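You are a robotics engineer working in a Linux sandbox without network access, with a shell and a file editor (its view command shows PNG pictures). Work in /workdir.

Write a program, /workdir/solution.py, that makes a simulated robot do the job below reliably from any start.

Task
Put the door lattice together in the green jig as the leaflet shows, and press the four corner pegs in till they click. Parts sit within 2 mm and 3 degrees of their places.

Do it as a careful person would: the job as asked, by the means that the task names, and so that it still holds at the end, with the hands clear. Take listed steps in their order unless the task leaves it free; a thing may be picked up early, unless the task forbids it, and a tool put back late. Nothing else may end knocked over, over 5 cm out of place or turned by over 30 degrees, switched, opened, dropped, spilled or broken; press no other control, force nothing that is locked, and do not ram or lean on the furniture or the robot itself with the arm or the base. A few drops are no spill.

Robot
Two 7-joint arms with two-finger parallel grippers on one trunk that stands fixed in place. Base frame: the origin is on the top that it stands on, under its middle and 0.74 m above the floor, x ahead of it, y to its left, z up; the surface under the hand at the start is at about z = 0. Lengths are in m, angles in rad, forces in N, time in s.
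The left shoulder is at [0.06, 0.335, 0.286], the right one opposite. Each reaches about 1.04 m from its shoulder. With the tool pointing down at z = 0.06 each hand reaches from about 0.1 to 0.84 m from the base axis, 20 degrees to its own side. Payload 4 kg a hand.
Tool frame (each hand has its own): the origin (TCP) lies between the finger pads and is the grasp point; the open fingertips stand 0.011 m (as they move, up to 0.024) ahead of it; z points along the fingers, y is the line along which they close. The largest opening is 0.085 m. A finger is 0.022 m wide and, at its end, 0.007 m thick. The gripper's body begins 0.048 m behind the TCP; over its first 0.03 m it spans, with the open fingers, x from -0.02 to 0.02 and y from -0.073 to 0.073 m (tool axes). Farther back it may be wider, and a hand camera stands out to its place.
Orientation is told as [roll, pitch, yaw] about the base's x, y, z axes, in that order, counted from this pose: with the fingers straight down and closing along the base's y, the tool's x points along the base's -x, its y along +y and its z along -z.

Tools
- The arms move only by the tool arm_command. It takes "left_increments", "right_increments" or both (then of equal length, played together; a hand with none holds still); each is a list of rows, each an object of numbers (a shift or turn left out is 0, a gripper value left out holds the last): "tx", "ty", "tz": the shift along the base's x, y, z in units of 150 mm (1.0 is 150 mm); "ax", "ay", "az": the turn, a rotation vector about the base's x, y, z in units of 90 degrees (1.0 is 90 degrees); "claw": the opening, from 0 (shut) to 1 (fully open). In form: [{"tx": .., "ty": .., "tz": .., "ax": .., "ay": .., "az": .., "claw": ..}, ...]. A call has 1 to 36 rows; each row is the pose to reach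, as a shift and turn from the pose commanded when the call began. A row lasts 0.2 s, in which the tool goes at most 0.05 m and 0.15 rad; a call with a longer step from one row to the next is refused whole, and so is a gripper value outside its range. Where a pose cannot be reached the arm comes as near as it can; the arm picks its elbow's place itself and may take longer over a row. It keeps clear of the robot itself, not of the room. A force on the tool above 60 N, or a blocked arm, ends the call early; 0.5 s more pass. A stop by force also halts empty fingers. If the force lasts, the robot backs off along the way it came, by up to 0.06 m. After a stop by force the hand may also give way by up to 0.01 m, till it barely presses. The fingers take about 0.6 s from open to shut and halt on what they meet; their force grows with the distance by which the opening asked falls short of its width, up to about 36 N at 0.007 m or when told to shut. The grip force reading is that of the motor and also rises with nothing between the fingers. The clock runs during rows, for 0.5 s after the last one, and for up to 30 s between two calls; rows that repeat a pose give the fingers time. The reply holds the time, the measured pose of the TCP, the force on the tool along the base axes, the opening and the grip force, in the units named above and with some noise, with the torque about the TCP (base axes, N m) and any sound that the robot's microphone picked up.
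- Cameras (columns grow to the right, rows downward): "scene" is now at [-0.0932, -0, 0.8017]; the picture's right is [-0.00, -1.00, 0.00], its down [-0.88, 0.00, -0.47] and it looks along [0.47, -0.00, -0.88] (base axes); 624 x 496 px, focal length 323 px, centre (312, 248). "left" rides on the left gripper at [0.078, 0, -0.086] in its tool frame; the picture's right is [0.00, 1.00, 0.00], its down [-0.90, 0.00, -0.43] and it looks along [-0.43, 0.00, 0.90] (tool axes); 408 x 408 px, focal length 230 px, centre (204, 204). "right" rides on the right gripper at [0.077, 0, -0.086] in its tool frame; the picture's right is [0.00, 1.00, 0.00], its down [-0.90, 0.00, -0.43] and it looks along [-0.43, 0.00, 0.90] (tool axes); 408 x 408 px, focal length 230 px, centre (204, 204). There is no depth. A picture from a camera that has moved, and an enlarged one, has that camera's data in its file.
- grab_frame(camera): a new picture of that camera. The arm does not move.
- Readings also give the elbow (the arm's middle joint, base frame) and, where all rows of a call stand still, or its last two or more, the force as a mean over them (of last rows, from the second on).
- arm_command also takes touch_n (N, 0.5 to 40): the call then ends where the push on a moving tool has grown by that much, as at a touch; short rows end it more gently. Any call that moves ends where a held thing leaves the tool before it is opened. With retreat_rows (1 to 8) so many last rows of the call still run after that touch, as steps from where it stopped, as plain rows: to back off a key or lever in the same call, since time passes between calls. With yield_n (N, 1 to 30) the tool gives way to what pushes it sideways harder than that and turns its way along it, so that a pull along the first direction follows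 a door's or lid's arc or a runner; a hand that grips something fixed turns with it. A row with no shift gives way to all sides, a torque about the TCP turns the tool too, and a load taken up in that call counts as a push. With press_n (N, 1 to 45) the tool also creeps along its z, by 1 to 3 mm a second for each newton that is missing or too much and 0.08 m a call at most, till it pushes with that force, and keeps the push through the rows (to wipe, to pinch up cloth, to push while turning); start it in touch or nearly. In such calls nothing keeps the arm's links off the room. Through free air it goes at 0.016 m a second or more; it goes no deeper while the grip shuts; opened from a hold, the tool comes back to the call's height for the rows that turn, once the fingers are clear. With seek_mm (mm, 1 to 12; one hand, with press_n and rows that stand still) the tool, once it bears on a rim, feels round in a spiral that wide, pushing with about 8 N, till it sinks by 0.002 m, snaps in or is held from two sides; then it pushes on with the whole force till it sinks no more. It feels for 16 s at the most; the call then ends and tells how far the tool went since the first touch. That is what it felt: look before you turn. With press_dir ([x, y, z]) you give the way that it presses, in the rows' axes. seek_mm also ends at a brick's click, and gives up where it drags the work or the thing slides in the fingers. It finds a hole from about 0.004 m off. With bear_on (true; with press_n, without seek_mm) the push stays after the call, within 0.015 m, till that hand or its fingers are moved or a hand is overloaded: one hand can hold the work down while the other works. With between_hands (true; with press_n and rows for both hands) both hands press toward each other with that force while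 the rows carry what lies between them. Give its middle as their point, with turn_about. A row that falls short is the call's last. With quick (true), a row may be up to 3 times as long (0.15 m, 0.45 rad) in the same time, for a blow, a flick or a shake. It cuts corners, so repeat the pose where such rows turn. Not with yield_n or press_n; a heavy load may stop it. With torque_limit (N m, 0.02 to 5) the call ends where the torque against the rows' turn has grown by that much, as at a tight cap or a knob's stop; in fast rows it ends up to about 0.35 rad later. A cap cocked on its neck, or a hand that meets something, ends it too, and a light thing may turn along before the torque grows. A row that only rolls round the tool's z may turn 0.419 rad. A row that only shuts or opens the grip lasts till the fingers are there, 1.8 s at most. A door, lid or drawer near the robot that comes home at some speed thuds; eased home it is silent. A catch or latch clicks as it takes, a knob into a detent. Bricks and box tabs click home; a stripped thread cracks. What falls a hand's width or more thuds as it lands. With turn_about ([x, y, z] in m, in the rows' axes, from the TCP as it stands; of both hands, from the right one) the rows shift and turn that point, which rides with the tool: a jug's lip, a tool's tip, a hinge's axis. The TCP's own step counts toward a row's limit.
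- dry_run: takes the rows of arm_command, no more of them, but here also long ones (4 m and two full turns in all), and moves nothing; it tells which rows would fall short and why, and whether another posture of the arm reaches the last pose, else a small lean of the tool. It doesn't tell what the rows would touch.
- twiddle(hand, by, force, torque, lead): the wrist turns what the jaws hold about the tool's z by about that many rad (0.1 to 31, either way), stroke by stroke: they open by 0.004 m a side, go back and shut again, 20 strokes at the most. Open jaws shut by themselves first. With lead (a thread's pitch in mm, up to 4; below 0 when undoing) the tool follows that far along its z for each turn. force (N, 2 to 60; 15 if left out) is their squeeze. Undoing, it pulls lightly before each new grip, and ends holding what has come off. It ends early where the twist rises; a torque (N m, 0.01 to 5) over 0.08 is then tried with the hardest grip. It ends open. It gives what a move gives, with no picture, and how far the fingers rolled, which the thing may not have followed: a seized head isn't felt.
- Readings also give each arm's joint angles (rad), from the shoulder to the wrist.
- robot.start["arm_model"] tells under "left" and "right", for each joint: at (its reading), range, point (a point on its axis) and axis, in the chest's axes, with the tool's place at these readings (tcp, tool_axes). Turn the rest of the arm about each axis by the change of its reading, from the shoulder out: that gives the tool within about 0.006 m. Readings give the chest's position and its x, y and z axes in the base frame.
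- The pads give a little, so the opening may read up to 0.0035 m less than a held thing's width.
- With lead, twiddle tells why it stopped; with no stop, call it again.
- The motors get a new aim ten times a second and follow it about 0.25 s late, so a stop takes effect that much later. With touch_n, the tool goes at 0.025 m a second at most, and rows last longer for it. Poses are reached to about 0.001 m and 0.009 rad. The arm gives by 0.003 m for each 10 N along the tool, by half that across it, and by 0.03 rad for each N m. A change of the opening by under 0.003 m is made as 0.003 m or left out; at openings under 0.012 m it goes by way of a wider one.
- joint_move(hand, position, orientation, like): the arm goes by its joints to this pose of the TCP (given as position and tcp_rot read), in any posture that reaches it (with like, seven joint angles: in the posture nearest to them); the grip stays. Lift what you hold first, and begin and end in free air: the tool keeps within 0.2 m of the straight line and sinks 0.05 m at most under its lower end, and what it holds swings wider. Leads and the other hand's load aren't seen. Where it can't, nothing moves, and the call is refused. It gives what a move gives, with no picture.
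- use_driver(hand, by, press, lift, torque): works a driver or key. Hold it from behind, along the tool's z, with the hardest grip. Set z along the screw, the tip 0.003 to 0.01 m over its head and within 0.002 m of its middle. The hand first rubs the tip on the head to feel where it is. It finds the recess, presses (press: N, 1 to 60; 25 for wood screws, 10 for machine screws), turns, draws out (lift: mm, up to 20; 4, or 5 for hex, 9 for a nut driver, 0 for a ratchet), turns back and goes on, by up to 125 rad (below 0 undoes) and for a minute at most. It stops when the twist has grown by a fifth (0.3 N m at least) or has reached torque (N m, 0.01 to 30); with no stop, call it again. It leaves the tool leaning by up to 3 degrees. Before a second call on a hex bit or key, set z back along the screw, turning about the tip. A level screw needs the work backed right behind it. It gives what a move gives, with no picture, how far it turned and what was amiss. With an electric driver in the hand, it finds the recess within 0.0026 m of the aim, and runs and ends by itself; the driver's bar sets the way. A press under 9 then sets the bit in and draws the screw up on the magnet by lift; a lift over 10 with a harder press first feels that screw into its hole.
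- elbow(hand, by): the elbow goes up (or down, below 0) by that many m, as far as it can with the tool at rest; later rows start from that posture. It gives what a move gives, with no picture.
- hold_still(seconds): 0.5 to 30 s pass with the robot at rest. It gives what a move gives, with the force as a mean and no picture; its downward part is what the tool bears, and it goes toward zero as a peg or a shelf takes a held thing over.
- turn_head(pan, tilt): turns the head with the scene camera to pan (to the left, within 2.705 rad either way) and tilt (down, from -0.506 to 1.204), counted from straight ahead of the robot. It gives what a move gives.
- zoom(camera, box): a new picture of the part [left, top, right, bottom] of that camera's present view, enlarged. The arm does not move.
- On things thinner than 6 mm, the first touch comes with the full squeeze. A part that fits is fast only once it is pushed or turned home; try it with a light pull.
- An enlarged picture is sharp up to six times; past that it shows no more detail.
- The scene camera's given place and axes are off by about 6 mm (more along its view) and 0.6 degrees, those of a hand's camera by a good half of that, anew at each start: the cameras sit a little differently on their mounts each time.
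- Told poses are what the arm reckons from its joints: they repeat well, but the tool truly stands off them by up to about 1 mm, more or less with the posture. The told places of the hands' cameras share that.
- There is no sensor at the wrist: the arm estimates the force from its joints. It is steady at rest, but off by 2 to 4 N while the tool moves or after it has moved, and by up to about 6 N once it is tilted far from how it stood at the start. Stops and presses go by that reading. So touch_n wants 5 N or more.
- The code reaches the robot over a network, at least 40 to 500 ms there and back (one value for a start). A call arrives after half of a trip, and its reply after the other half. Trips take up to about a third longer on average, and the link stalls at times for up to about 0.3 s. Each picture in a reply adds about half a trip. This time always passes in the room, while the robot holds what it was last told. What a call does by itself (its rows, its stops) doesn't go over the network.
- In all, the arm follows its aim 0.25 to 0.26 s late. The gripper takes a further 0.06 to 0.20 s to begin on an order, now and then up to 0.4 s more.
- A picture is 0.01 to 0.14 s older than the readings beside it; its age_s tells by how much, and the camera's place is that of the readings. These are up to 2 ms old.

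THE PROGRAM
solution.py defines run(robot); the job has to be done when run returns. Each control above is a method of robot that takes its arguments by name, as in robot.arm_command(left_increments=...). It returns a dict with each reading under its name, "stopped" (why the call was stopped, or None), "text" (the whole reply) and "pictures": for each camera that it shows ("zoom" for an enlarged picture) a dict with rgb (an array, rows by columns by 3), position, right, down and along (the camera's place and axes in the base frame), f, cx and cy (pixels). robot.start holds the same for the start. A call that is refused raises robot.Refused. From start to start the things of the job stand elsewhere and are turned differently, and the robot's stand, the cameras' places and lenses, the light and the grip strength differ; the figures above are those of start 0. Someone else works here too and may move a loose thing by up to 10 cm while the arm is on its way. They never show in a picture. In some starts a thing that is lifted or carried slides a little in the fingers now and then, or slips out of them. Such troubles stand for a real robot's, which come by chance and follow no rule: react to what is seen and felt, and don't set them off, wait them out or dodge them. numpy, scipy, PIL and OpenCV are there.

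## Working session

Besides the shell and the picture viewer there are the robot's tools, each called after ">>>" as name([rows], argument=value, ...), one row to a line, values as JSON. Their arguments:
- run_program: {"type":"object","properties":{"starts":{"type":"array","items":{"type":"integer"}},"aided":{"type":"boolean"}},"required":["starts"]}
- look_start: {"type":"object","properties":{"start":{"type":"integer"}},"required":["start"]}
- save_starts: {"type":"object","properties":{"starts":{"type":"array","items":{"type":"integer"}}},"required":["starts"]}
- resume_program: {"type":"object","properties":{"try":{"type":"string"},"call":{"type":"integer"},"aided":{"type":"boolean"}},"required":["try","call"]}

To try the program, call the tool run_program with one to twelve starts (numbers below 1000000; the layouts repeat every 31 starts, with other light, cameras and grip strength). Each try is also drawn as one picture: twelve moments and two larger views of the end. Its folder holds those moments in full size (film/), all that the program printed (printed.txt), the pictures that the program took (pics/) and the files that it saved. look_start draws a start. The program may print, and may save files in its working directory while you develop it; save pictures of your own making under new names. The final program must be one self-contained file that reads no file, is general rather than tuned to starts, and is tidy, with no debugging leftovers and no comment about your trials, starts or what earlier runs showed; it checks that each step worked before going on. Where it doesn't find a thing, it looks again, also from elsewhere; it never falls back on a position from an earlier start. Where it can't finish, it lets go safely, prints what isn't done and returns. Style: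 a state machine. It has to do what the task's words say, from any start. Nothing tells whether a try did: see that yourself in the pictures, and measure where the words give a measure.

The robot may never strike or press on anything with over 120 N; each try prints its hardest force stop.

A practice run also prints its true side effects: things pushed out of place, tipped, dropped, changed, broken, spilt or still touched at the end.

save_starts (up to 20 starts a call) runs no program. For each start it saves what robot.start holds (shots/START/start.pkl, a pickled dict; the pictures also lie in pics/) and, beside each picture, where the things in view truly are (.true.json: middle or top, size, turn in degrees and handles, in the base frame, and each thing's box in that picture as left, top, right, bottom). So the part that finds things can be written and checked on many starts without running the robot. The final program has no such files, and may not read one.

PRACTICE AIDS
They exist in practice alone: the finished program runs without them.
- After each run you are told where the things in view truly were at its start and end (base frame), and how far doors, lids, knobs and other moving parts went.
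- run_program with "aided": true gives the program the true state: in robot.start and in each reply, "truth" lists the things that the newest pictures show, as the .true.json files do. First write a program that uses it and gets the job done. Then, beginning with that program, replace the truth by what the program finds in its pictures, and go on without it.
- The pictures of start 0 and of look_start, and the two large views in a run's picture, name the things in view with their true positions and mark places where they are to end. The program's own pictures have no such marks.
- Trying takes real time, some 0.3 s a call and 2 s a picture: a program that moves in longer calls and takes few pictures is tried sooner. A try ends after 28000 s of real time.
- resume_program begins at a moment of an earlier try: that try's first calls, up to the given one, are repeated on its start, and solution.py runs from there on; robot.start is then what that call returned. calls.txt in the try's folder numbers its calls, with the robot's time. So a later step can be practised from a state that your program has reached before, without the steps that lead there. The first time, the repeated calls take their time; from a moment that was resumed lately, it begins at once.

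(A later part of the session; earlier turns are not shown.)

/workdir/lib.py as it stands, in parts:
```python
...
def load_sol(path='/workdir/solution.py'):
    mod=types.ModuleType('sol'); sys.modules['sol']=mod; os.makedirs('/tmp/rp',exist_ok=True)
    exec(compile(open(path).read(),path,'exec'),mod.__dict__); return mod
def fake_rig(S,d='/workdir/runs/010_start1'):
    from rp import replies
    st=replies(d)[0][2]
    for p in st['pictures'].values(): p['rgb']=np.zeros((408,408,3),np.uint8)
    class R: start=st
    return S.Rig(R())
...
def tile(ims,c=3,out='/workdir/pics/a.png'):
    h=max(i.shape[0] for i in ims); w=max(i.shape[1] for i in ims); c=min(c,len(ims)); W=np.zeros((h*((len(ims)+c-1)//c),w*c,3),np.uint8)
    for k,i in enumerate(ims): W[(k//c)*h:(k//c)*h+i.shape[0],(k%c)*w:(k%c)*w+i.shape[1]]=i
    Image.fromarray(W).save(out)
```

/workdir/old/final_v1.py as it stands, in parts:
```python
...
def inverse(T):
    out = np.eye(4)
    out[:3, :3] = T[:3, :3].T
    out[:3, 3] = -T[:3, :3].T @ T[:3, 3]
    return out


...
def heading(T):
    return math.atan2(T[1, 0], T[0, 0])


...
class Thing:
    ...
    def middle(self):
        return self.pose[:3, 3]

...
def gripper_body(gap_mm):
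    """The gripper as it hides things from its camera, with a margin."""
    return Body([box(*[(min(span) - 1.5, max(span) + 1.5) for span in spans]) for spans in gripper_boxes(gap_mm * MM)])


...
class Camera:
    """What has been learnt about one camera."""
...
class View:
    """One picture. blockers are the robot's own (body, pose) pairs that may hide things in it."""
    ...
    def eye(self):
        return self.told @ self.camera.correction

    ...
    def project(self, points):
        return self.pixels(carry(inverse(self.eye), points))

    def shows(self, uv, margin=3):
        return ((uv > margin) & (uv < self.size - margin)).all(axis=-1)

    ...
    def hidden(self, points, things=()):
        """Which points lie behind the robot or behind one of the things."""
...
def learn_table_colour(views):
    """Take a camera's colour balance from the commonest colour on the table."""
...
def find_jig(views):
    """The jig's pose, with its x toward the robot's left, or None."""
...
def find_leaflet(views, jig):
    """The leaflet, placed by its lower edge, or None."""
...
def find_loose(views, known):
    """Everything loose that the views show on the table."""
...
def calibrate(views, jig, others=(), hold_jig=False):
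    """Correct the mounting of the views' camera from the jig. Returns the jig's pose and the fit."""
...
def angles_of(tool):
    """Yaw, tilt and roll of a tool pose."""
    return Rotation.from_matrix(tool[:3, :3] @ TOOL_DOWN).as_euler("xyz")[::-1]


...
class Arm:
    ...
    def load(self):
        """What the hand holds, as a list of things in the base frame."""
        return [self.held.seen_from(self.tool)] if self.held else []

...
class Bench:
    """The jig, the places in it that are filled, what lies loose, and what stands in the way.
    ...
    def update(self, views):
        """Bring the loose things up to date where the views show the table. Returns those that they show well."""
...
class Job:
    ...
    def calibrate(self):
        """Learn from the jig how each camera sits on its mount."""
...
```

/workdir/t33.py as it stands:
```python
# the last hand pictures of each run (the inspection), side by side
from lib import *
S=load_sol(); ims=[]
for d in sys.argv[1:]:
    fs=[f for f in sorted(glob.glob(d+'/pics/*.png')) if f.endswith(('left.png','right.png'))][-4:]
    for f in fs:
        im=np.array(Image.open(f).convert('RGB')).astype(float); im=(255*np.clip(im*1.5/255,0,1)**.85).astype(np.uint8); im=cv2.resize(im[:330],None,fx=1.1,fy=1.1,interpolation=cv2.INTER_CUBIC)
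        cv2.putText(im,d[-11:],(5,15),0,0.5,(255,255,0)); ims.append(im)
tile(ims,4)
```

View /workdir/pics/a.png

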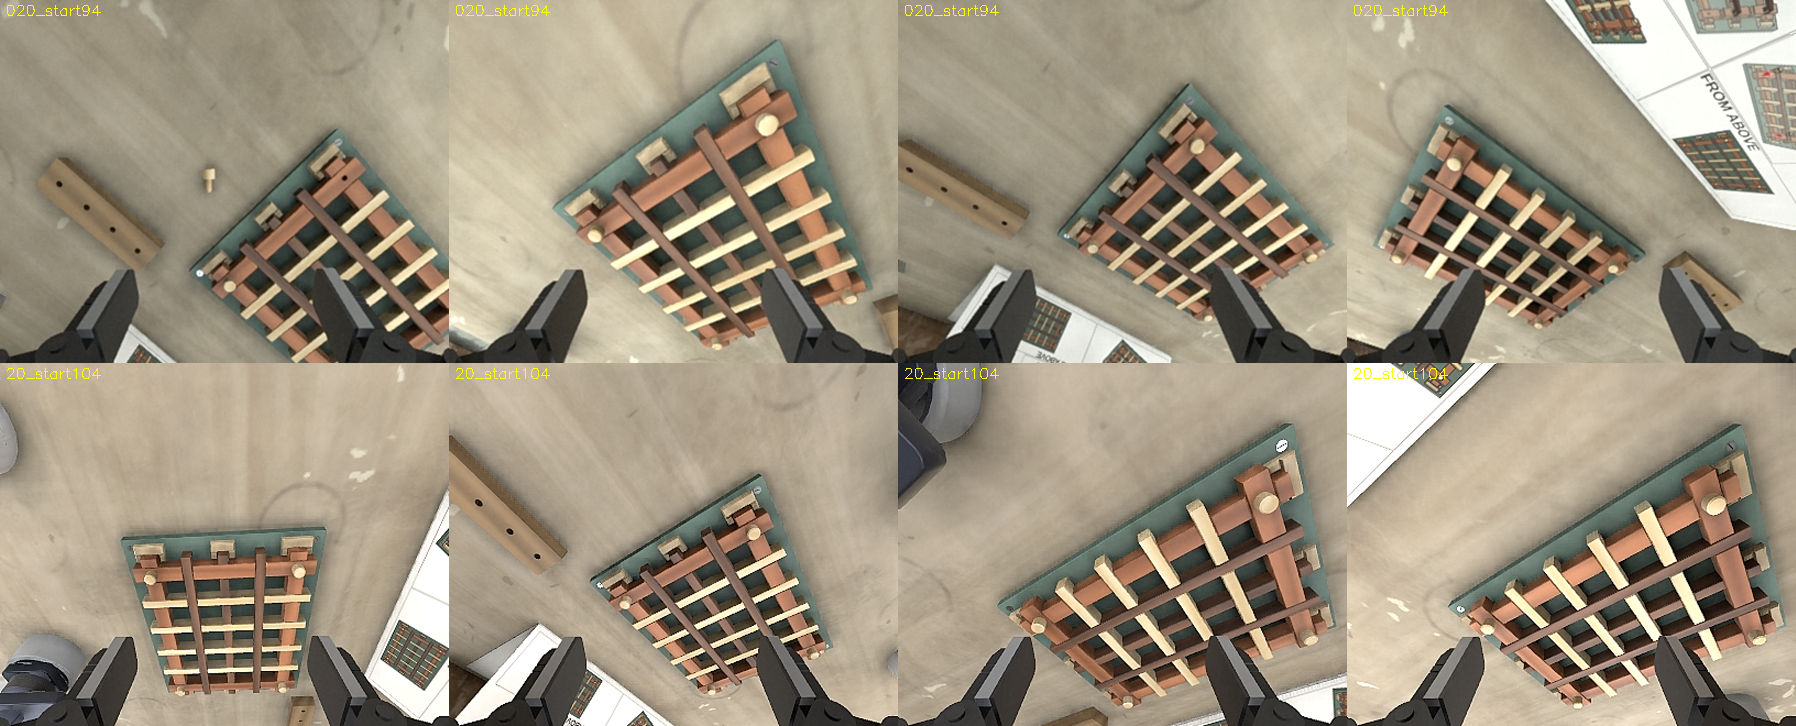

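>>> run_program(starts=[16,17,18,19,20])

```text
start 16: the program ran to its end; ended at 892 s after 433 calls; force stops 0; side effects: none; picture: runs/021_start16/film.png
truly, at the start (base frame, m): 
truly, at the end (base frame, m): long frame rail middle [0.262, 0.05, 0.021], turned -90.0 degrees; long frame rail middle [0.438, 0.05, 0.021], turned -90.0 degrees; long lattice bar middle [0.35, 0.05, 0.021], turned -90.0 degrees; long lattice bar middle [0.394, 0.05, 0.021], turned -90.0 degrees; long lattice bar middle [0.306, 0.05, 0.021], turned -90.0 degrees; short frame stile middle [0.35, 0.169, 0.021], turned 0.0 degrees; short frame stile middle [0.35, -0.068, 0.021], turned 0.0 degrees; short lattice bar middle [0.35, 0.122, 0.021], turned 0.0 degrees; short lattice bar middle [0.35, 0.026, 0.021], turned 0.0 degrees; short lattice bar middle [0.35, 0.074, 0.021], turned 0.0 degrees; short lattice bar middle [0.35, -0.022, 0.021], turned 0.0 degrees; corner peg middle [0.262, -0.068, 0.028], turned 0.0 degrees; corner peg middle [0.438, 0.169, 0.028], turned -49.0 degrees; corner peg middle [0.438, -0.068, 0.028], turned 110.0 degrees; corner peg middle [0.262, 0.168, 0.028], turned -19.0 degrees
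The lattice is together and its pegs are home.

start 17: the program ran to its end; ended at 876 s after 437 calls; force stops 0; side effects: none; picture: runs/021_start17/film.png
truly, at the start (base frame, m): 
truly, at the end (base frame, m): long frame rail middle [0.438, 0.05, 0.021], turned -90.0 degrees; long frame rail middle [0.262, 0.05, 0.021], turned -90.0 degrees; long lattice bar middle [0.35, 0.05, 0.021], turned -90.0 degrees; long lattice bar middle [0.306, 0.05, 0.021], turned -90.0 degrees; long lattice bar middle [0.394, 0.05, 0.021], turned -90.0 degrees; short frame stile middle [0.35, 0.168, 0.021], turned 0.0 degrees; short frame stile middle [0.35, -0.068, 0.021], turned 0.0 degrees; short lattice bar middle [0.35, 0.122, 0.021], turned 0.0 degrees; short lattice bar middle [0.35, -0.022, 0.021], turned 0.0 degrees; short lattice bar middle [0.35, 0.026, 0.021], turned 180.0 degrees; short lattice bar middle [0.35, 0.074, 0.021], turned 180.0 degrees; corner peg middle [0.438, -0.068, 0.028], turned 49.0 degrees; corner peg middle [0.262, -0.067, 0.028], turned 5.0 degrees; corner peg middle [0.438, 0.168, 0.028], turned -61.0 degrees; corner peg middle [0.262, 0.168, 0.028], turned -20.0 degrees
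The lattice is together and its pegs are home.

start 18: the program ran to its end; ended at 1170 s after 467 calls; force stops 0; side effects: none; picture: runs/021_start18/film.png
truly, at the start (base frame, m): 
truly, at the end (base frame, m): long frame rail middle [0.438, 0.05, 0.021], turned -90.0 degrees; long frame rail middle [0.262, 0.05, 0.021], turned -90.0 degrees; long lattice bar middle [0.35, 0.05, 0.021], turned -90.0 degrees; long lattice bar middle [0.394, 0.05, 0.021], turned -90.0 degrees; long lattice bar middle [0.306, 0.05, 0.021], turned -90.0 degrees; short frame stile middle [0.35, 0.168, 0.021], turned 0.0 degrees; short frame stile middle [0.35, -0.068, 0.021], turned 0.0 degrees; short lattice bar middle [0.35, 0.074, 0.021], turned 0.0 degrees; short lattice bar middle [0.35, 0.026, 0.021], turned 0.0 degrees; short lattice bar middle [0.35, 0.122, 0.021], turned 180.0 degrees; short lattice bar middle [0.35, -0.022, 0.021], turned 0.0 degrees; corner peg middle [0.438, 0.168, 0.028], turned -70.0 degrees; corner peg middle [0.262, -0.068, 0.027], turned 19.0 degrees; corner peg middle [0.438, -0.068, 0.028], turned 123.0 degrees; corner peg middle [0.262, 0.168, 0.028], turned -21.0 degrees
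The lattice is together and its pegs are home.

start 19: the program ran to its end; ended at 734 s after 420 calls; force stops 0; side effects: none; picture: runs/021_start19/film.png
truly, at the start (base frame, m): 
truly, at the end (base frame, m): 
The lattice is together and its pegs are home.

start 20: the program ran to its end; ended at 1221 s after 540 calls; force stops 0; side effects: none; picture: runs/021_start20/film.png
truly, at the start (base frame, m): 
truly, at the end (base frame, m): long frame rail middle [0.262, 0.05, 0.021], turned -90.0 degrees; long frame rail middle [0.438, 0.05, 0.021], turned -90.0 degrees; long lattice bar middle [0.35, 0.05, 0.021], turned -90.0 degrees; long lattice bar middle [0.306, 0.05, 0.021], turned -90.0 degrees; long lattice bar middle [0.394, 0.05, 0.021], turned -90.0 degrees; short frame stile middle [0.35, -0.068, 0.021], turned 0.0 degrees; short frame stile middle [0.35, 0.168, 0.021], turned 0.0 degrees; short lattice bar middle [0.35, -0.022, 0.021], turned 180.0 degrees; short lattice bar middle [0.35, 0.074, 0.021], turned 0.0 degrees; short lattice bar middle [0.35, 0.026, 0.021], turned 180.0 degrees; short lattice bar middle [0.35, 0.122, 0.021], turned 0.0 degrees; corner peg middle [0.438, 0.168, 0.027], turned -61.0 degrees; corner peg middle [0.438, -0.068, 0.027], turned 59.0 degrees; corner peg middle [0.262, 0.168, 0.028], turned -53.0 degrees; corner peg middle [0.262, -0.068, 0.028], turned 33.0 degrees
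The lattice is together and its pegs are home.
```

>>> run_program(starts=[21,22,23,24,25])

```text
start 21: the program ran to its end; ended at 956 s after 490 calls; force stops 1, the hardest at 60 N; side effects: none; picture: runs/022_start21/film.png
truly, at the start (base frame, m): 
truly, at the end (base frame, m): long frame rail middle [0.262, 0.1, 0.021], turned 90.0 degrees; long frame rail middle [0.438, 0.1, 0.021], turned -90.0 degrees; long lattice bar middle [0.35, 0.1, 0.021], turned -90.0 degrees; long lattice bar middle [0.394, 0.1, 0.021], turned -90.0 degrees; long lattice bar middle [0.306, 0.1, 0.021], turned -90.0 degrees; short frame stile middle [0.351, 0.218, 0.021], turned 0.0 degrees; short frame stile middle [0.351, -0.018, 0.021], turned 0.0 degrees; short lattice bar middle [0.35, 0.172, 0.021], turned -180.0 degrees; short lattice bar middle [0.35, 0.124, 0.021], turned 0.0 degrees; short lattice bar middle [0.35, 0.028, 0.021], turned 0.0 degrees; short lattice bar middle [0.35, 0.076, 0.021], turned -180.0 degrees; corner peg middle [0.263, -0.018, 0.028], turned 0.0 degrees; corner peg middle [0.439, 0.218, 0.028], turned -60.0 degrees; corner peg middle [0.439, -0.019, 0.028], turned 60.0 degrees; corner peg middle [0.263, 0.218, 0.028], turned -10.0 degrees
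Setback: a short lattice bar does not go into its place
The lattice is together and its pegs are home.

start 22: the program ran to its end; ended at 899 s after 444 calls; force stops 0; side effects: none; picture: runs/022_start22/film.png
truly, at the start (base frame, m): 
truly, at the end (base frame, m): long frame rail middle [0.438, 0.05, 0.021], turned -90.0 degrees; long frame rail middle [0.262, 0.05, 0.021], turned -90.0 degrees; long lattice bar middle [0.35, 0.05, 0.021], turned -90.0 degrees; long lattice bar middle [0.306, 0.05, 0.021], turned -90.0 degrees; long lattice bar middle [0.394, 0.05, 0.021], turned -90.0 degrees; short frame stile middle [0.351, 0.168, 0.021], turned 0.0 degrees; short frame stile middle [0.35, -0.068, 0.021], turned 0.0 degrees; short lattice bar middle [0.35, 0.122, 0.021], turned 0.0 degrees; short lattice bar middle [0.35, 0.074, 0.021], turned 0.0 degrees; short lattice bar middle [0.35, 0.026, 0.021], turned 180.0 degrees; short lattice bar middle [0.35, -0.022, 0.021], turned 180.0 degrees; corner peg middle [0.262, -0.068, 0.027], turned -61.0 degrees; corner peg middle [0.263, 0.169, 0.028], turned -22.0 degrees; corner peg middle [0.439, 0.168, 0.028], turned -57.0 degrees; corner peg middle [0.438, -0.068, 0.027], turned 46.0 degrees
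The lattice is together and its pegs are home.

start 23: the program ran to its end; ended at 903 s after 434 calls; force stops 0; side effects: none; picture: runs/022_start23/film.png
truly, at the start (base frame, m): 
truly, at the end (base frame, m): long frame rail middle [0.438, 0.05, 0.021], turned -90.0 degrees; long frame rail middle [0.262, 0.05, 0.021], turned -90.0 degrees; long lattice bar middle [0.35, 0.05, 0.021], turned -90.0 degrees; long lattice bar middle [0.306, 0.05, 0.021], turned -90.0 degrees; long lattice bar middle [0.394, 0.05, 0.021], turned -90.0 degrees; short frame stile middle [0.35, -0.068, 0.021], turned 0.0 degrees; short frame stile middle [0.35, 0.168, 0.021], turned 0.0 degrees; short lattice bar middle [0.35, 0.122, 0.021], turned 0.0 degrees; short lattice bar middle [0.35, 0.074, 0.021], turned 0.0 degrees; short lattice bar middle [0.35, -0.022, 0.021], turned 0.0 degrees; short lattice bar middle [0.35, 0.026, 0.021], turned 0.0 degrees; corner peg middle [0.262, -0.068, 0.028], turned -2.0 degrees; corner peg middle [0.438, 0.168, 0.027], turned -60.0 degrees; corner peg middle [0.438, -0.067, 0.028], turned 81.0 degrees; corner peg middle [0.262, 0.169, 0.028], turned -20.0 degrees
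The lattice is together and its pegs are home.

start 24: the program ran to its end; ended at 1594 s after 667 calls; force stops 0; side effects: none; picture: runs/022_start24/film.png
truly, at the start (base frame, m): 
truly, at the end (base frame, m): long frame rail middle [0.212, 0.0, 0.021], turned 90.0 degrees; long frame rail middle [0.388, 0.0, 0.021], turned 90.0 degrees; long lattice bar middle [0.3, 0.0, 0.021], turned -90.0 degrees; long lattice bar middle [0.256, 0.0, 0.021], turned 90.0 degrees; long lattice bar middle [0.344, 0.0, 0.021], turned -90.0 degrees; short frame stile middle [0.3, 0.118, 0.021], turned 0.0 degrees; short frame stile middle [0.3, -0.118, 0.021], turned 0.0 degrees; short lattice bar middle [0.3, 0.072, 0.021], turned 0.0 degrees; short lattice bar middle [0.3, -0.024, 0.021], turned 0.0 degrees; short lattice bar middle [0.3, -0.072, 0.021], turned 0.0 degrees; short lattice bar middle [0.3, 0.024, 0.021], turned 0.0 degrees; corner peg middle [0.118, -0.408, 0.007], turned 24.0 degrees
Setback: a long lattice bar does not go into its place
Setback: a corner peg slipped out of the fingers
No corner peg was found that can be taken.
Not in place: 1 x corner peg

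start 25: the program ran to its end; ended at 1158 s after 472 calls; force stops 0; side effects: none; picture: runs/022_start25/film.png
truly, at the start (base frame, m): 
truly, at the end (base frame, m): long frame rail middle [0.388, 0.0, 0.021], turned 90.0 degrees; long frame rail middle [0.212, 0.0, 0.021], turned 90.0 degrees; long lattice bar middle [0.3, 0.0, 0.021], turned -90.0 degrees; long lattice bar middle [0.344, 0.0, 0.021], turned -90.0 degrees; long lattice bar middle [0.256, 0.0, 0.021], turned -90.0 degrees; short frame stile middle [0.3, 0.118, 0.021], turned -180.0 degrees; short frame stile middle [0.3, -0.118, 0.021], turned 0.0 degrees; short lattice bar middle [0.3, -0.024, 0.021], turned 0.0 degrees; short lattice bar middle [0.3, 0.024, 0.021], turned 0.0 degrees; short lattice bar middle [0.3, -0.072, 0.021], turned -180.0 degrees; short lattice bar middle [0.3, 0.072, 0.021], turned -180.0 degrees; corner peg middle [0.388, 0.118, 0.028], turned -45.0 degrees; corner peg middle [0.212, 0.118, 0.027], turned -9.0 degrees; corner peg middle [0.388, -0.118, 0.028], turned 51.0 degrees; corner peg middle [0.212, -0.118, 0.027], turned 10.0 degrees
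The lattice is together and its pegs are home.
```

```bash
cd /workdir && python3 t34.py runs/021_start19 runs/021_start16 runs/022_start21 && python3 t33.py runs/021_start19 runs/022_start21 && tail -5 runs/022_start24/calls.txt && ls runs/022_start24/pics | wc -l && cat runs/022_start24/pics/$(ls runs/022_start24/pics | grep json | tail -1)
```

```text
runs/021_start19 3 views | bars: aside max 0.5, proud max 0.7 | pegs aside [0.2 0.1 0.1 0.1] proud [ 0.3 -1.2  0.1  0.1]
runs/021_start16 3 views | bars: aside max 0.9, proud max 0.9 | pegs aside [0.4 0.2 0.1 0.2] proud [-0.   0.1  0.2 -0.5]
runs/022_start21 3 views | bars: aside max 0.9, proud max 1.3 | pegs aside [0.3 0.1 0.3 0.2] proud [ 0.6 -0.8  0.5 -0.3]
663 1579.0 s arm_command
664 1579.9 s elbow
665 1580.0 s grab_frame
666 1590.8 s arm_command
667 1594.3 s arm_command
386
{"position": [-0.1492, 0.4312, 0.2701], "right": [-0.8646, 0.5025, 0.001], "down": [0.411, 0.7059, 0.5769], "along": [0.2891, 0.4992, -0.8168], "f": 229.9, "cx": 204.0, "cy": 204.0, "age_s": 0.11}
```

View /workdir/pics/a.png

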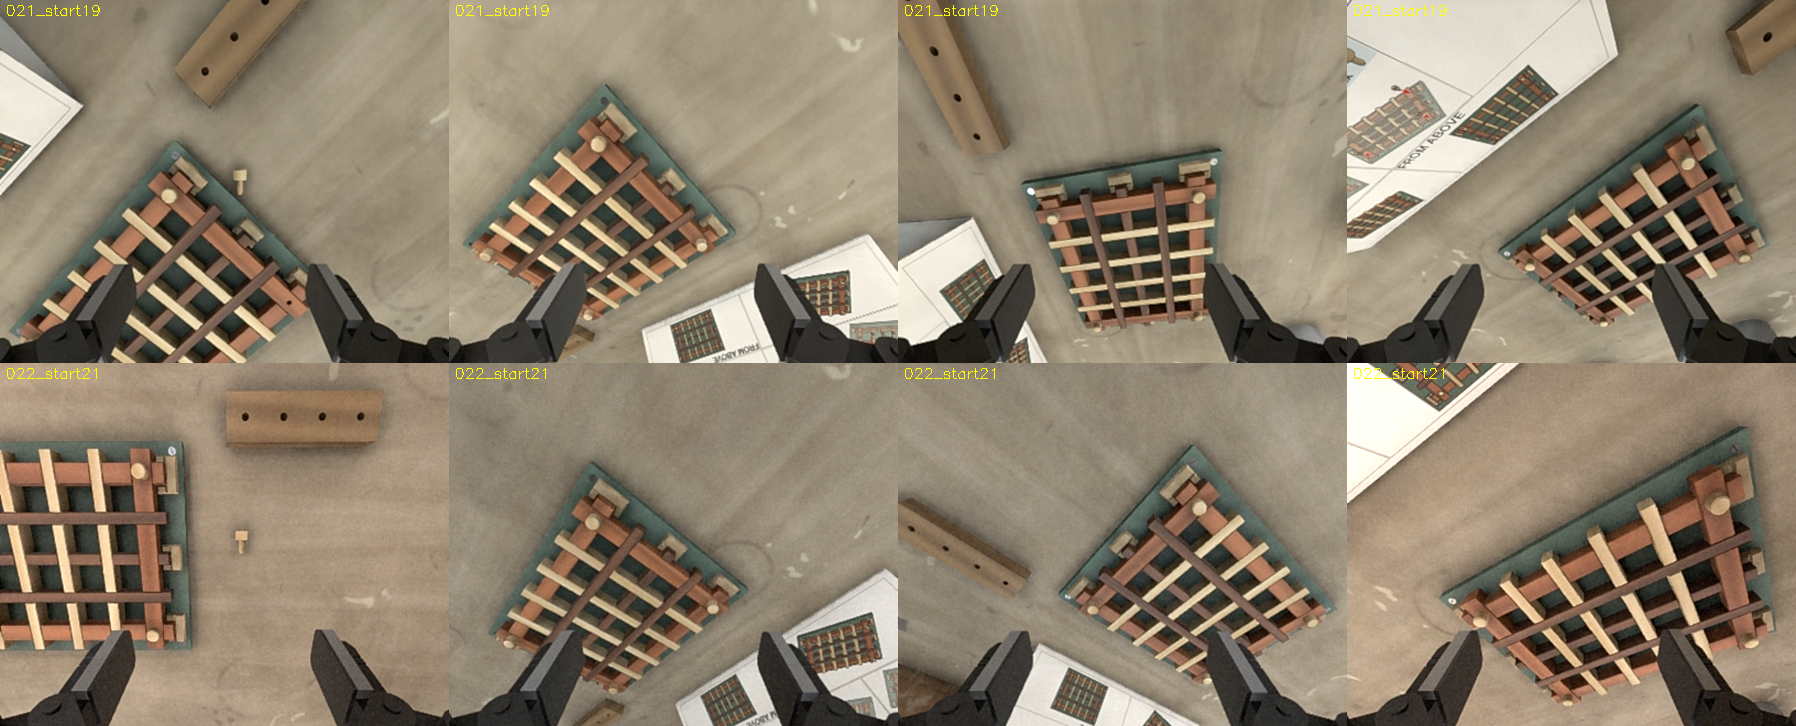

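View /workdir/runs/022_start24/film.png

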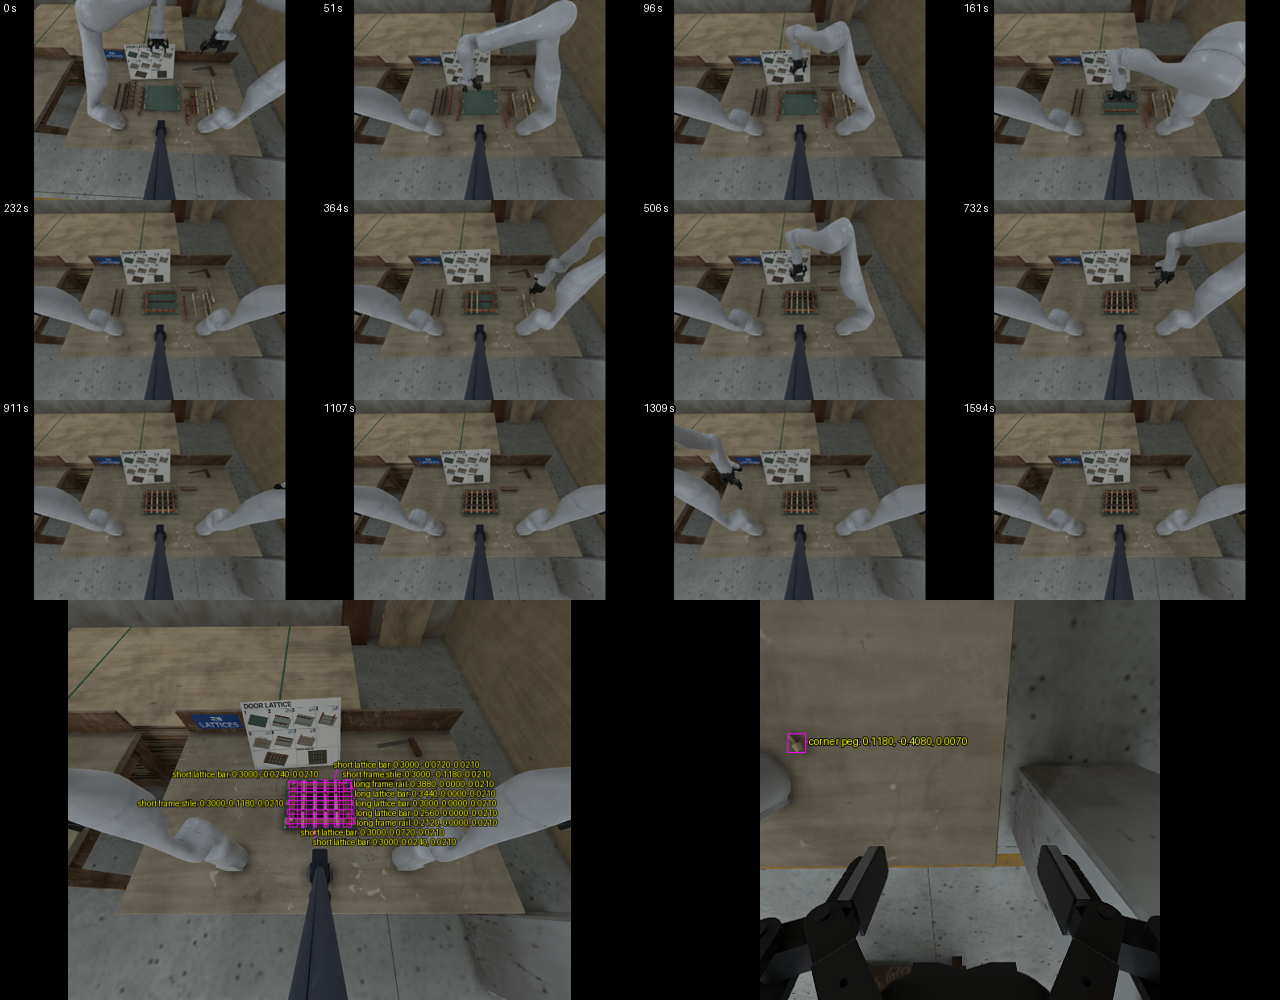

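```bash
cd /workdir && cat > t35.py <<'E'
# offline: rebuild cameras, jig and leaflet of a final-build run
from lib import *
def pic(f):
    p=json.load(open(f[:-4]+'.json')); p['rgb']=np.array(Image.open(f).convert('RGB')); return p
class Old:
    def __init__(s,S,d):
        s.S=S; s.fs=fs=sorted(f for f in glob.glob(d+'/pics/*.png') if not os.path.basename(f).startswith('000_'))
        s.rig=fake_rig(S); s.cams=dict(scene=s.rig.camera,left=s.rig.arms[0].camera,right=s.rig.arms[1].camera)
        first=[S.View(pic(f),s.cams['scene'],[(p.body,p.pose) for p in s.rig.posts]) for f in fs[1:7]]; S.learn_table_colour(first); jig=S.find_jig(first); s.leaflet=S.find_leaflet(first,jig)
        for side in ('left','right'):
            vs=[s.view(f,side) for f in [f for f in fs if f.endswith(side+'.png')][:4]]
            S.learn_table_colour(vs); jig,_=S.calibrate(vs,jig)
        S.calibrate(first,jig,hold_jig=True); s.jig=jig; s.first=first
        s.bench=S.Bench(jig,s.rig.posts+[s.leaflet])
    def tool(s,f):
        m=np.eye(4); m[:3,3]=(0.0775,0,-0.086); m[:3,:3]=np.array([[0,1,0],[-.902,0,-.432],[-.432,0,.902]]).T
        return s.S.View(pic(f),s.S.Camera()).told@s.S.inverse(m)
    def view(s,f,side,gap=85):
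        return s.S.View(pic(f),s.cams[side],[(p.body,p.pose) for p in s.rig.posts]+([(s.S.gripper_body(gap),s.tool(f))] if side!='scene' else []))
if __name__=='__main__':
    S=load_sol('/workdir/old/final_v1.py'); np.set_printoptions(precision=3,suppress=True)
    o=Old(S,'runs/022_start24'); peg=np.array([[0.118,-0.408,0.007]])
    b=o.bench; b.filled=[p for s in b.steps for p in s][:11]
    for f in o.fs[-90:]:
        side=f[:-4].split('_')[-1]; T=o.tool(f)
        line=f'{os.path.basename(f)} {T[:3,3]} {(S.angles_of(T)/S.DEG).round()}'
        if side=='right':
            v=o.view(f,side)
            if v.shows(v.project(peg))[0] and not v.hidden(peg)[0]:
                line+=f' sees {v.project(peg)[0].round()} '+str([(t.kind,t.middle,round(t.quality,2)) for t in S.find_loose([v],b.walls+b.built) if t.kind=='peg'])
        print(line)
E
python3 t35.py
```

```text
401_right.png [ 0.345 -0.301  0.178] [117.  10.   0.]
403_zoom.png [ 0.488 -0.145  0.059] [175. -22.   0.]
405_right.png [ 0.35  -0.316  0.149] [118.  10.   0.]
407_zoom.png [ 0.351 -0.356  0.058] [117. -22.   0.]
416_zoom.png [0.232 0.115 0.097] [-10.  68.   0.]
420_zoom.png [0.232 0.114 0.074] [-9. 68.  2.]
431_zoom.png [0.212 0.118 0.111] [-9.  0.  0.]
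438_zoom.png [0.21  0.118 0.111] [-9.  0. -0.]
441_right.png [ 0.34  -0.312  0.205] [-152.  -10.   -0.] sees [196. 269.] [('peg', array([ 0.285, -0.358,  0.007]), np.float64(0.64)), ('peg', array([ 0.113, -0.408,  0.007]), np.float64(0.79))]
443_zoom.png [ 0.285 -0.36   0.058] [125. -23.   0.]
445_right.png [ 0.281 -0.358  0.209] [125.  10.   0.] sees [320. 226.] [('peg', array([ 0.474, -0.144,  0.007]), np.float64(0.86)), ('peg', array([ 0.116, -0.41 ,  0.007]), np.float64(0.72)), ('peg', array([ 0.287, -0.352,  0.007]), np.float64(0.96))]
448_zoom.png [ 0.288 -0.35   0.058] [-156.  -22.   -0.]
458_right.png [ 0.36  -0.208  0.148] [90. 10.  0.]
461_zoom.png [ 0.337 -0.25   0.058] [ 90. -22.   0.]
467_zoom.png [0.397 0.1   0.096] [-60.  67.  -0.]
471_zoom.png [0.397 0.1   0.072] [-59.  68.   2.]
478_zoom.png [0.387 0.118 0.11 ] [-59.   0.  -0.]
483_zoom.png [0.387 0.118 0.111] [-59.   0.   0.]
491_left.png [ 0.434 -0.125  0.206] [ -2. -10.  -0.]
493_zoom.png [ 0.469 -0.145  0.058] [ -1. -22.   0.]
503_left.png [0.512 0.181 0.253] [150.  10.   0.]
505_left.png [0.326 0.356 0.24 ] [150.  25.   0.]
508_left.png [0.298 0.243 0.159] [90. 25.  0.]
511_left.png [0.421 0.022 0.198] [119. -10.   0.]
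518_zoom.png [0.468 0.102 0.071] [ -0. -15.  -0.]
530_right.png [0.384 0.193 0.149] [-45.  10.   0.]
532_zoom.png [0.335 0.225 0.057] [-46. -19.  -0.]
538_zoom.png [ 0.404 -0.129  0.095] [-31.  71.  -1.]
541_zoom.png [ 0.406 -0.128  0.073] [-31.  72.  -1.]
549_zoom.png [ 0.388 -0.117  0.111] [-31.   0.   0.]
555_zoom.png [ 0.386 -0.118  0.111] [-31.   0.  -0.]
558_scene.png [-0.07   0.     0.688] [-180.   53.    0.]
559_zoom.png [-0.07   0.     0.688] [-180.   53.    0.]
560_zoom.png [-0.07   0.     0.688] [-180.   53.    0.]
561_zoom.png [-0.07   0.     0.688] [-180.   53.    0.]
562_zoom.png [-0.07   0.     0.688] [-180.   53.    0.]
563_zoom.png [-0.07   0.     0.688] [-180.   53.    0.]
564_zoom.png [-0.07   0.     0.688] [-180.   53.    0.]
566_right.png [ 0.227 -0.511  0.201] [-150.   10.    0.] sees [101. 225.] [('peg', array([ 0.114, -0.407,  0.007]), np.float64(0.62))]
569_left.png [0.229 0.512 0.202] [150.  10.  -0.]
572_right.png [ 0.448 -0.462  0.201] [-150.   10.    0.]
575_left.png [0.449 0.461 0.202] [150.  10.   0.]
578_right.png [ 0.528 -0.161  0.202] [-150.   10.    0.]
582_left.png [0.528 0.162 0.202] [150.  10.   0.]
586_right.png [ 0.227 -0.183  0.202] [-150.   10.   -0.]
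591_left.png [0.228 0.183 0.201] [150.  10.   0.]
595_right.png [ 0.048 -0.562  0.202] [-150.   10.    0.] sees [120.  77.] [('peg', array([ 0.116, -0.408,  0.007]), np.float64(0.88))]
599_left.png [0.049 0.561 0.202] [150.  10.   0.]
602_left.png [ 0.44  -0.022  0.198] [150. -10.   0.]
604_left.png [0.28  0.143 0.253] [180.  10.  -0.]
606_left.png [0.169 0.018 0.253] [90. 10.  0.]
608_left.png [ 0.322 -0.15   0.198] [120. -10.   0.]
613_right.png [ 0.339 -0.476  0.199] [-150.  -10.    0.] sees [ 99. 239.] [('peg', array([ 0.106, -0.411,  0.007]), np.float64(0.68))]
615_right.png [ 0.222 -0.35   0.198] [-120.  -10.   -0.] sees [164. 211.] [('peg', array([ 0.114, -0.409,  0.007]), np.float64(0.87))]
618_right.png [-0.014 -0.499  0.241] [180.  25.   0.] sees [144. 140.] [('peg', array([ 0.115, -0.409,  0.007]), np.float64(1.0))]
621_right.png [ 0.128 -0.609  0.159] [180.  25.  -0.] sees [ 35. 245.] [('peg', array([ 0.116, -0.409,  0.007]), np.float64(0.84))]
626_left.png [0.34  0.477 0.198] [150. -10.   0.]
628_left.png [0.128 0.61  0.16 ] [-180.   25.    0.]
631_left.png [-0.015  0.477  0.279] [ 15. -10.  -0.]
635_left.png [0.275 0.313 0.279] [150. -10.   0.]
639_right.png [ 0.559 -0.426  0.198] [-150.  -10.    0.]
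641_right.png [ 0.441 -0.299  0.199] [-120.  -10.   -0.]
643_right.png [ 0.247 -0.522  0.241] [-120.   25.   -0.] sees [ 95. 207.] [('peg', array([ 0.113, -0.409,  0.007]), np.float64(0.89))]
645_right.png [ 0.348 -0.559  0.159] [180.  25.  -0.]
648_left.png [0.534 0.459 0.253] [150.  10.  -0.]
650_left.png [0.348 0.56  0.159] [180.  25.   0.]
652_left.png [0.249 0.522 0.24 ] [120.  25.   0.]
654_left.png [0.443 0.3   0.199] [120. -10.   0.]
658_right.png [ 0.613 -0.159  0.253] [-150.   10.   -0.]
660_right.png [ 0.427 -0.04   0.159] [-180.   25.   -0.]
663_right.png [ 0.399 -0.221  0.159] [-90.  25.   0.]
665_right.png [ 0.427 -0.334  0.24 ] [-150.   25.   -0.]
669_left.png [0.612 0.15  0.252] [-180.   10.    0.]
672_left.png [0.428 0.334 0.241] [150.  25.   0.]
675_left.png [0.4   0.221 0.159] [90. 25.  0.]
677_left.png [0.523 0.    0.198] [120. -10.  -0.]
684_right.png [ 0.339 -0.146  0.199] [-150.  -10.    0.] sees [264. 297.] []
686_right.png [0.275 0.017 0.28 ] [-150.  -10.    0.]
689_right.png [ 0.086 -0.161  0.253] [30. 11. -0.]
692_right.png [ 0.239 -0.302  0.199] [150. -10.   0.] sees [320. 178.] [('peg', array([ 0.115, -0.41 ,  0.007]), np.float64(0.92))]
696_left.png [0.34  0.147 0.198] [150. -10.  -0.]
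698_left.png [0.287 0.313 0.28 ] [180. -10.  -0.]
701_left.png [0.086 0.161 0.253] [-30.  10.  -0.]
704_left.png [ 0.275 -0.016  0.28 ] [150. -10.   0.]
708_right.png [ 0.159 -0.526  0.198] [-150.  -10.    0.] sees [ 95. 123.] [('peg', array([ 0.116, -0.408,  0.007]), np.float64(0.79))]
713_right.png [-0.104 -0.51   0.198] [-60. -10.  -0.] sees [403. 158.] [('peg', array([ 0.116, -0.41 ,  0.007]), np.float64(1.0))]
716_right.png [-0.053 -0.66   0.16 ] [180.  25.  -0.]
719_left.png [0.159 0.527 0.198] [150. -10.   0.]
721_left.png [-0.052  0.66   0.16 ] [-180.   25.    0.]
725_left.png [-0.104  0.51   0.198] [ 60. -10.   0.]
```

```bash
cd /workdir && sed -i 's/x/x/' /dev/null; grep -v "s arm_command$\|s zoom$\|s grab_frame$\|s elbow$" runs/022_start21/calls.txt | head -20; ls runs/022_start21/film; cat runs/022_start21/printed.txt
```

```text
1 3.9 s joint_move
2 8.2 s joint_move
3 9.4 s turn_head
30 70.1 s joint_move
143 241.7 s joint_move
211 371.9 s joint_move
262 464.4 s joint_move
336 594.7 s joint_move
373 680.8 s joint_move
447 848.5 s joint_move
477 908.6 s joint_move
485 936.6 s joint_move
00_0s.png
01_41s.png
02_80s.png
03_120s.png
04_174s.png
05_217s.png
06_315s.png
07_390s.png
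08_542s.png
09_752s.png
10_836s.png
11_956s.png
Setback: a short lattice bar does not go into its place
The lattice is together and its pegs are home.sed: couldn't edit /dev/null: not a regular file
```

```bash
cd /workdir && cat > t36.py <<'E'
from t35 import *
S=load_sol('/workdir/old/final_v1.py'); np.set_printoptions(precision=3,suppress=True,linewidth=220)
o=Old(S,'runs/022_start24'); b=o.bench
b.update(o.first); print([(t.kind,t.middle.round(3).tolist(),round(S.heading(t.pose)/S.DEG)) for t in b.loose])
bars=[t for t in b.loose if t.kind!='peg']
b.filled=[p for s in b.steps for p in s][:11]
for f in o.fs[7:-88]:
    side=f[:-4].split('_')[-1]
    if side=='right':
        T=o.tool(f); v=o.view(f,side)
        if T[1,3]<-0.15 and T[2,3]>0.12:
            print(os.path.basename(f),T[:3,3],[(t.kind,(t.middle[:2]*1000).round().tolist()) for t in S.find_loose([v],b.walls+b.built) if t.middle[1]<-0.25])
E
python3 t36.py; python3 - <<'E'
from lib import *
ims=[np.array(Image.open(f).convert('RGB')) for f in sorted(glob.glob('/workdir/runs/022_start24/pics/*_zoom.png'))[:6]]
print([i.shape for i in ims])
Image.fromarray((255*np.clip(ims[2]*1.6/255,0,1)).astype(np.uint8)).save('/workdir/pics/a.png')
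E
```

```text
[('block', [0.438, -0.28, 0.011], 90), ('rail', [0.323, 0.266, 0.009], 1), ('rail', [0.27, 0.189, 0.009], 1), ('stile', [0.269, -0.268, 0.009], 0), ('stile', [0.185, -0.216, 0.009], 0), ('dark', [0.3, 0.353, 0.009], 0), ('dark', [0.294, 0.41, 0.009], 1), ('dark', [0.317, 0.315, 0.009], 3), ('pale', [0.271, -0.303, 0.009], -1), ('pale', [0.273, -0.436, 0.009], -1), ('pale', [0.397, -0.48, 0.009], 179), ('pale', [0.258, -0.394, 0.009], 177), ('peg', [0.287, -0.353, 0.007], 111), ('peg', [0.473, -0.145, 0.007], 150), ('peg', [0.347, -0.346, 0.007], 112)]
143_right.png [ 0.314 -0.168  0.208] [('stile', [268.0, -269.0]), ('pale', [256.0, -394.0]), ('pale', [270.0, -303.0]), ('pale', [272.0, -436.0]), ('peg', [278.0, -352.0]), ('peg', [346.0, -346.0])]
187_right.png [ 0.366 -0.579  0.181] [('pale', [398.0, -479.0]), ('pale', [259.0, -393.0]), ('pale', [274.0, -434.0]), ('peg', [232.0, -297.0]), ('peg', [351.0, -354.0]), ('peg', [288.0, -351.0])]
189_right.png [ 0.371 -0.578  0.21 ] [('pale', [302.0, -303.0]), ('pale', [398.0, -479.0]), ('pale', [259.0, -393.0]), ('pale', [274.0, -434.0]), ('peg', [288.0, -351.0]), ('peg', [348.0, -345.0])]
193_right.png [ 0.43  -0.378  0.178] [('block', [440.0, -279.0]), ('pale', [268.0, -302.0]), ('pale', [251.0, -393.0]), ('pale', [339.0, -468.0]), ('pale', [272.0, -435.0]), ('peg', [347.0, -345.0]), ('peg', [288.0, -354.0])]
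219_right.png [ 0.224 -0.489  0.181] [('pale', [259.0, -393.0]), ('pale', [275.0, -434.0]), ('pale', [339.0, -468.0]), ('peg', [115.0, -407.0]), ('peg', [348.0, -345.0]), ('peg', [288.0, -352.0])]
242_right.png [ 0.309 -0.566  0.181] [('pale', [259.0, -393.0]), ('pale', [340.0, -468.0]), ('peg', [351.0, -354.0]), ('peg', [290.0, -353.0])]
244_right.png [ 0.316 -0.366  0.211] [('block', [439.0, -279.0]), ('pale', [339.0, -468.0]), ('pale', [257.0, -393.0]), ('peg', [115.0, -411.0]), ('peg', [288.0, -354.0]), ('peg', [347.0, -343.0])]
267_right.png [ 0.223 -0.49   0.181] [('pale', [259.0, -393.0]), ('peg', [116.0, -410.0]), ('peg', [348.0, -345.0]), ('peg', [288.0, -353.0])]
269_right.png [ 0.228 -0.491  0.211] [('pale', [259.0, -393.0]), ('peg', [348.0, -345.0]), ('peg', [117.0, -411.0]), ('peg', [289.0, -353.0])]
286_right.png [ 0.307 -0.186  0.15 ] [('peg', [287.0, -353.0])]
401_right.png [ 0.345 -0.301  0.178] [('block', [439.0, -280.0]), ('peg', [347.0, -345.0]), ('peg', [288.0, -354.0])]
[(496, 624, 3), (496, 624, 3), (496, 624, 3), (496, 624, 3), (496, 624, 3), (496, 624, 3)]
```

View /workdir/pics/a.png

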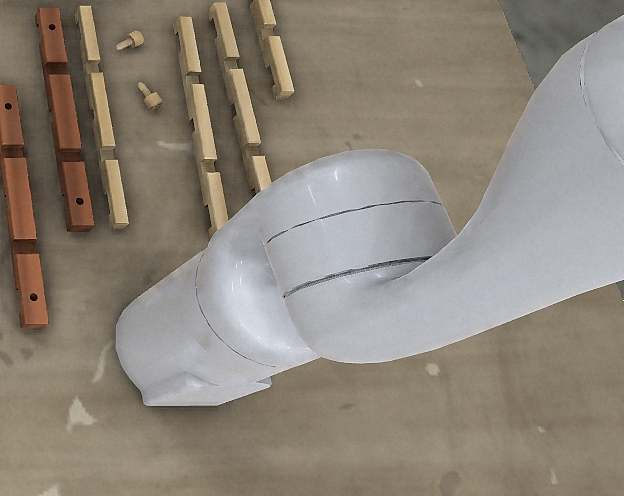

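>>> save_starts(starts=[24,55,86])

```text
shots/24: start.pkl, 
shots/55: start.pkl, 
shots/86: start.pkl, 
```

```bash
cd /workdir && python3 - <<'E'
import json,glob
for s in sorted(glob.glob('shots/*'),key=lambda d:int(d.split('/')[-1])):
    pegs={}
    for f in glob.glob(s+'/pics/*.true.json'):
        d=json.load(open(f)); d=d if isinstance(d,list) else next(v for v in d.values() if isinstance(v,list))
        for t in d:
            if t['name']=='corner peg': pegs[tuple(t['centre'][:2])]=t['yaw']
    print(s,pegs)
E
```

```text
shots/0 {}
shots/1 {}
shots/2 {}
shots/3 {}
shots/4 {}
shots/5 {}
shots/6 {}
shots/7 {}
shots/8 {}
shots/9 {}
shots/10 {}
shots/11 {}
shots/12 {}
shots/13 {}
shots/14 {}
shots/15 {}
shots/24 {}
shots/55 {}
shots/86 {}
```

```bash
cd /workdir && cat > solution.py <<'E'
import math
def run(robot):
    robot.joint_move(hand="right", position=[0.1, -0.655, 0.261], orientation=[0, 0, math.pi], like=[-1.4, 0.1, 0, 1.9, 0, 1.13, 1.46])
    r = robot.grab_frame(camera="right")
    print([t for t in r.get('truth', []) if 'peg' in str(t)])
E
```

```text
(no output)
```

>>> run_program(starts=[24,55], aided=true)

```text
start 24: the program ran to its end; ended at 5 s after 2 calls; force stops 0; side effects: none; picture: runs/024_start24/film.png
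truly, at the start (base frame, m): 
truly, at the end (base frame, m): 
[]

start 55: the program ran to its end; ended at 12 s after 2 calls; force stops 0; side effects: none; picture: runs/024_start55/film.png
truly, at the start (base frame, m): 
truly, at the end (base frame, m): 
[]
```

```bash
cd /workdir && cp old/final_v1.py solution.py && for d in runs/01[4-9]*; do [ -f $d/log.txt ] && echo $d $(grep -m1 "   loose" $d/log.txt | grep -o "peg[A-Z]([-0-9]*,[-0-9]*" | sed 's/peg//'); done | awk '{split($1,a,"start"); print a[2]%31, $0}' | sort -n | awk '!s[$1]++'
```

```text
0 runs/017_start62 S(485,-142 S(514,22 S(520,-343 S(530,68
1 runs/017_start63 S(398,-199 S(254,-397 S(515,-52
2 runs/016_start33 S(436,-301 S(355,-439 S(507,51 S(518,-363
3 runs/015_start34 S(630,-218 S(544,-387 S(557,-290 S(504,-112
4 runs/017_start66 S(298,-149 S(159,-145 S(435,-123 S(259,-449
5 runs/015_start5 S(535,4 S(521,145 S(555,-311 S(461,-117
6 runs/017_start68 S(585,-142 S(469,-422 S(520,100 S(508,-101
7 runs/014_start7
8 runs/016_start39 S(553,-110 S(533,-406 S(556,-284 S(326,-445
9 runs/015_start40 S(476,147 S(450,-92 S(250,-393 S(448,-358
10 runs/016_start41 S(531,-89 S(560,-333 S(511,-17 S(459,-413
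11 runs/017_start73 S(377,-316 S(486,-391 S(290,-488 S(462,-63
12 runs/015_start12 S(501,-97 S(424,-121 S(494,90 S(481,-2
13 runs/015_start44 S(538,-421 S(274,-253 S(540,-315 S(644,-143
14 runs/017_start76 S(305,-434 S(471,-397 S(506,-31 S(526,-395
15 runs/016_start46 S(389,-399 S(571,-276 S(334,-296 S(557,-385
```

```bash
cd /workdir && python3 - <<'E'
from lib import *
ims=[np.array(Image.open(sorted(glob.glob(f'/workdir/runs/024_start{s}/pics/*right.png'))[-1]).convert('RGB')) for s in (24,55)]
tile([cv2.resize((255*np.clip(i*1.5/255,0,1)).astype(np.uint8),None,fx=1.5,fy=1.5) for i in ims],2)
E
```

```text
(no output)
```

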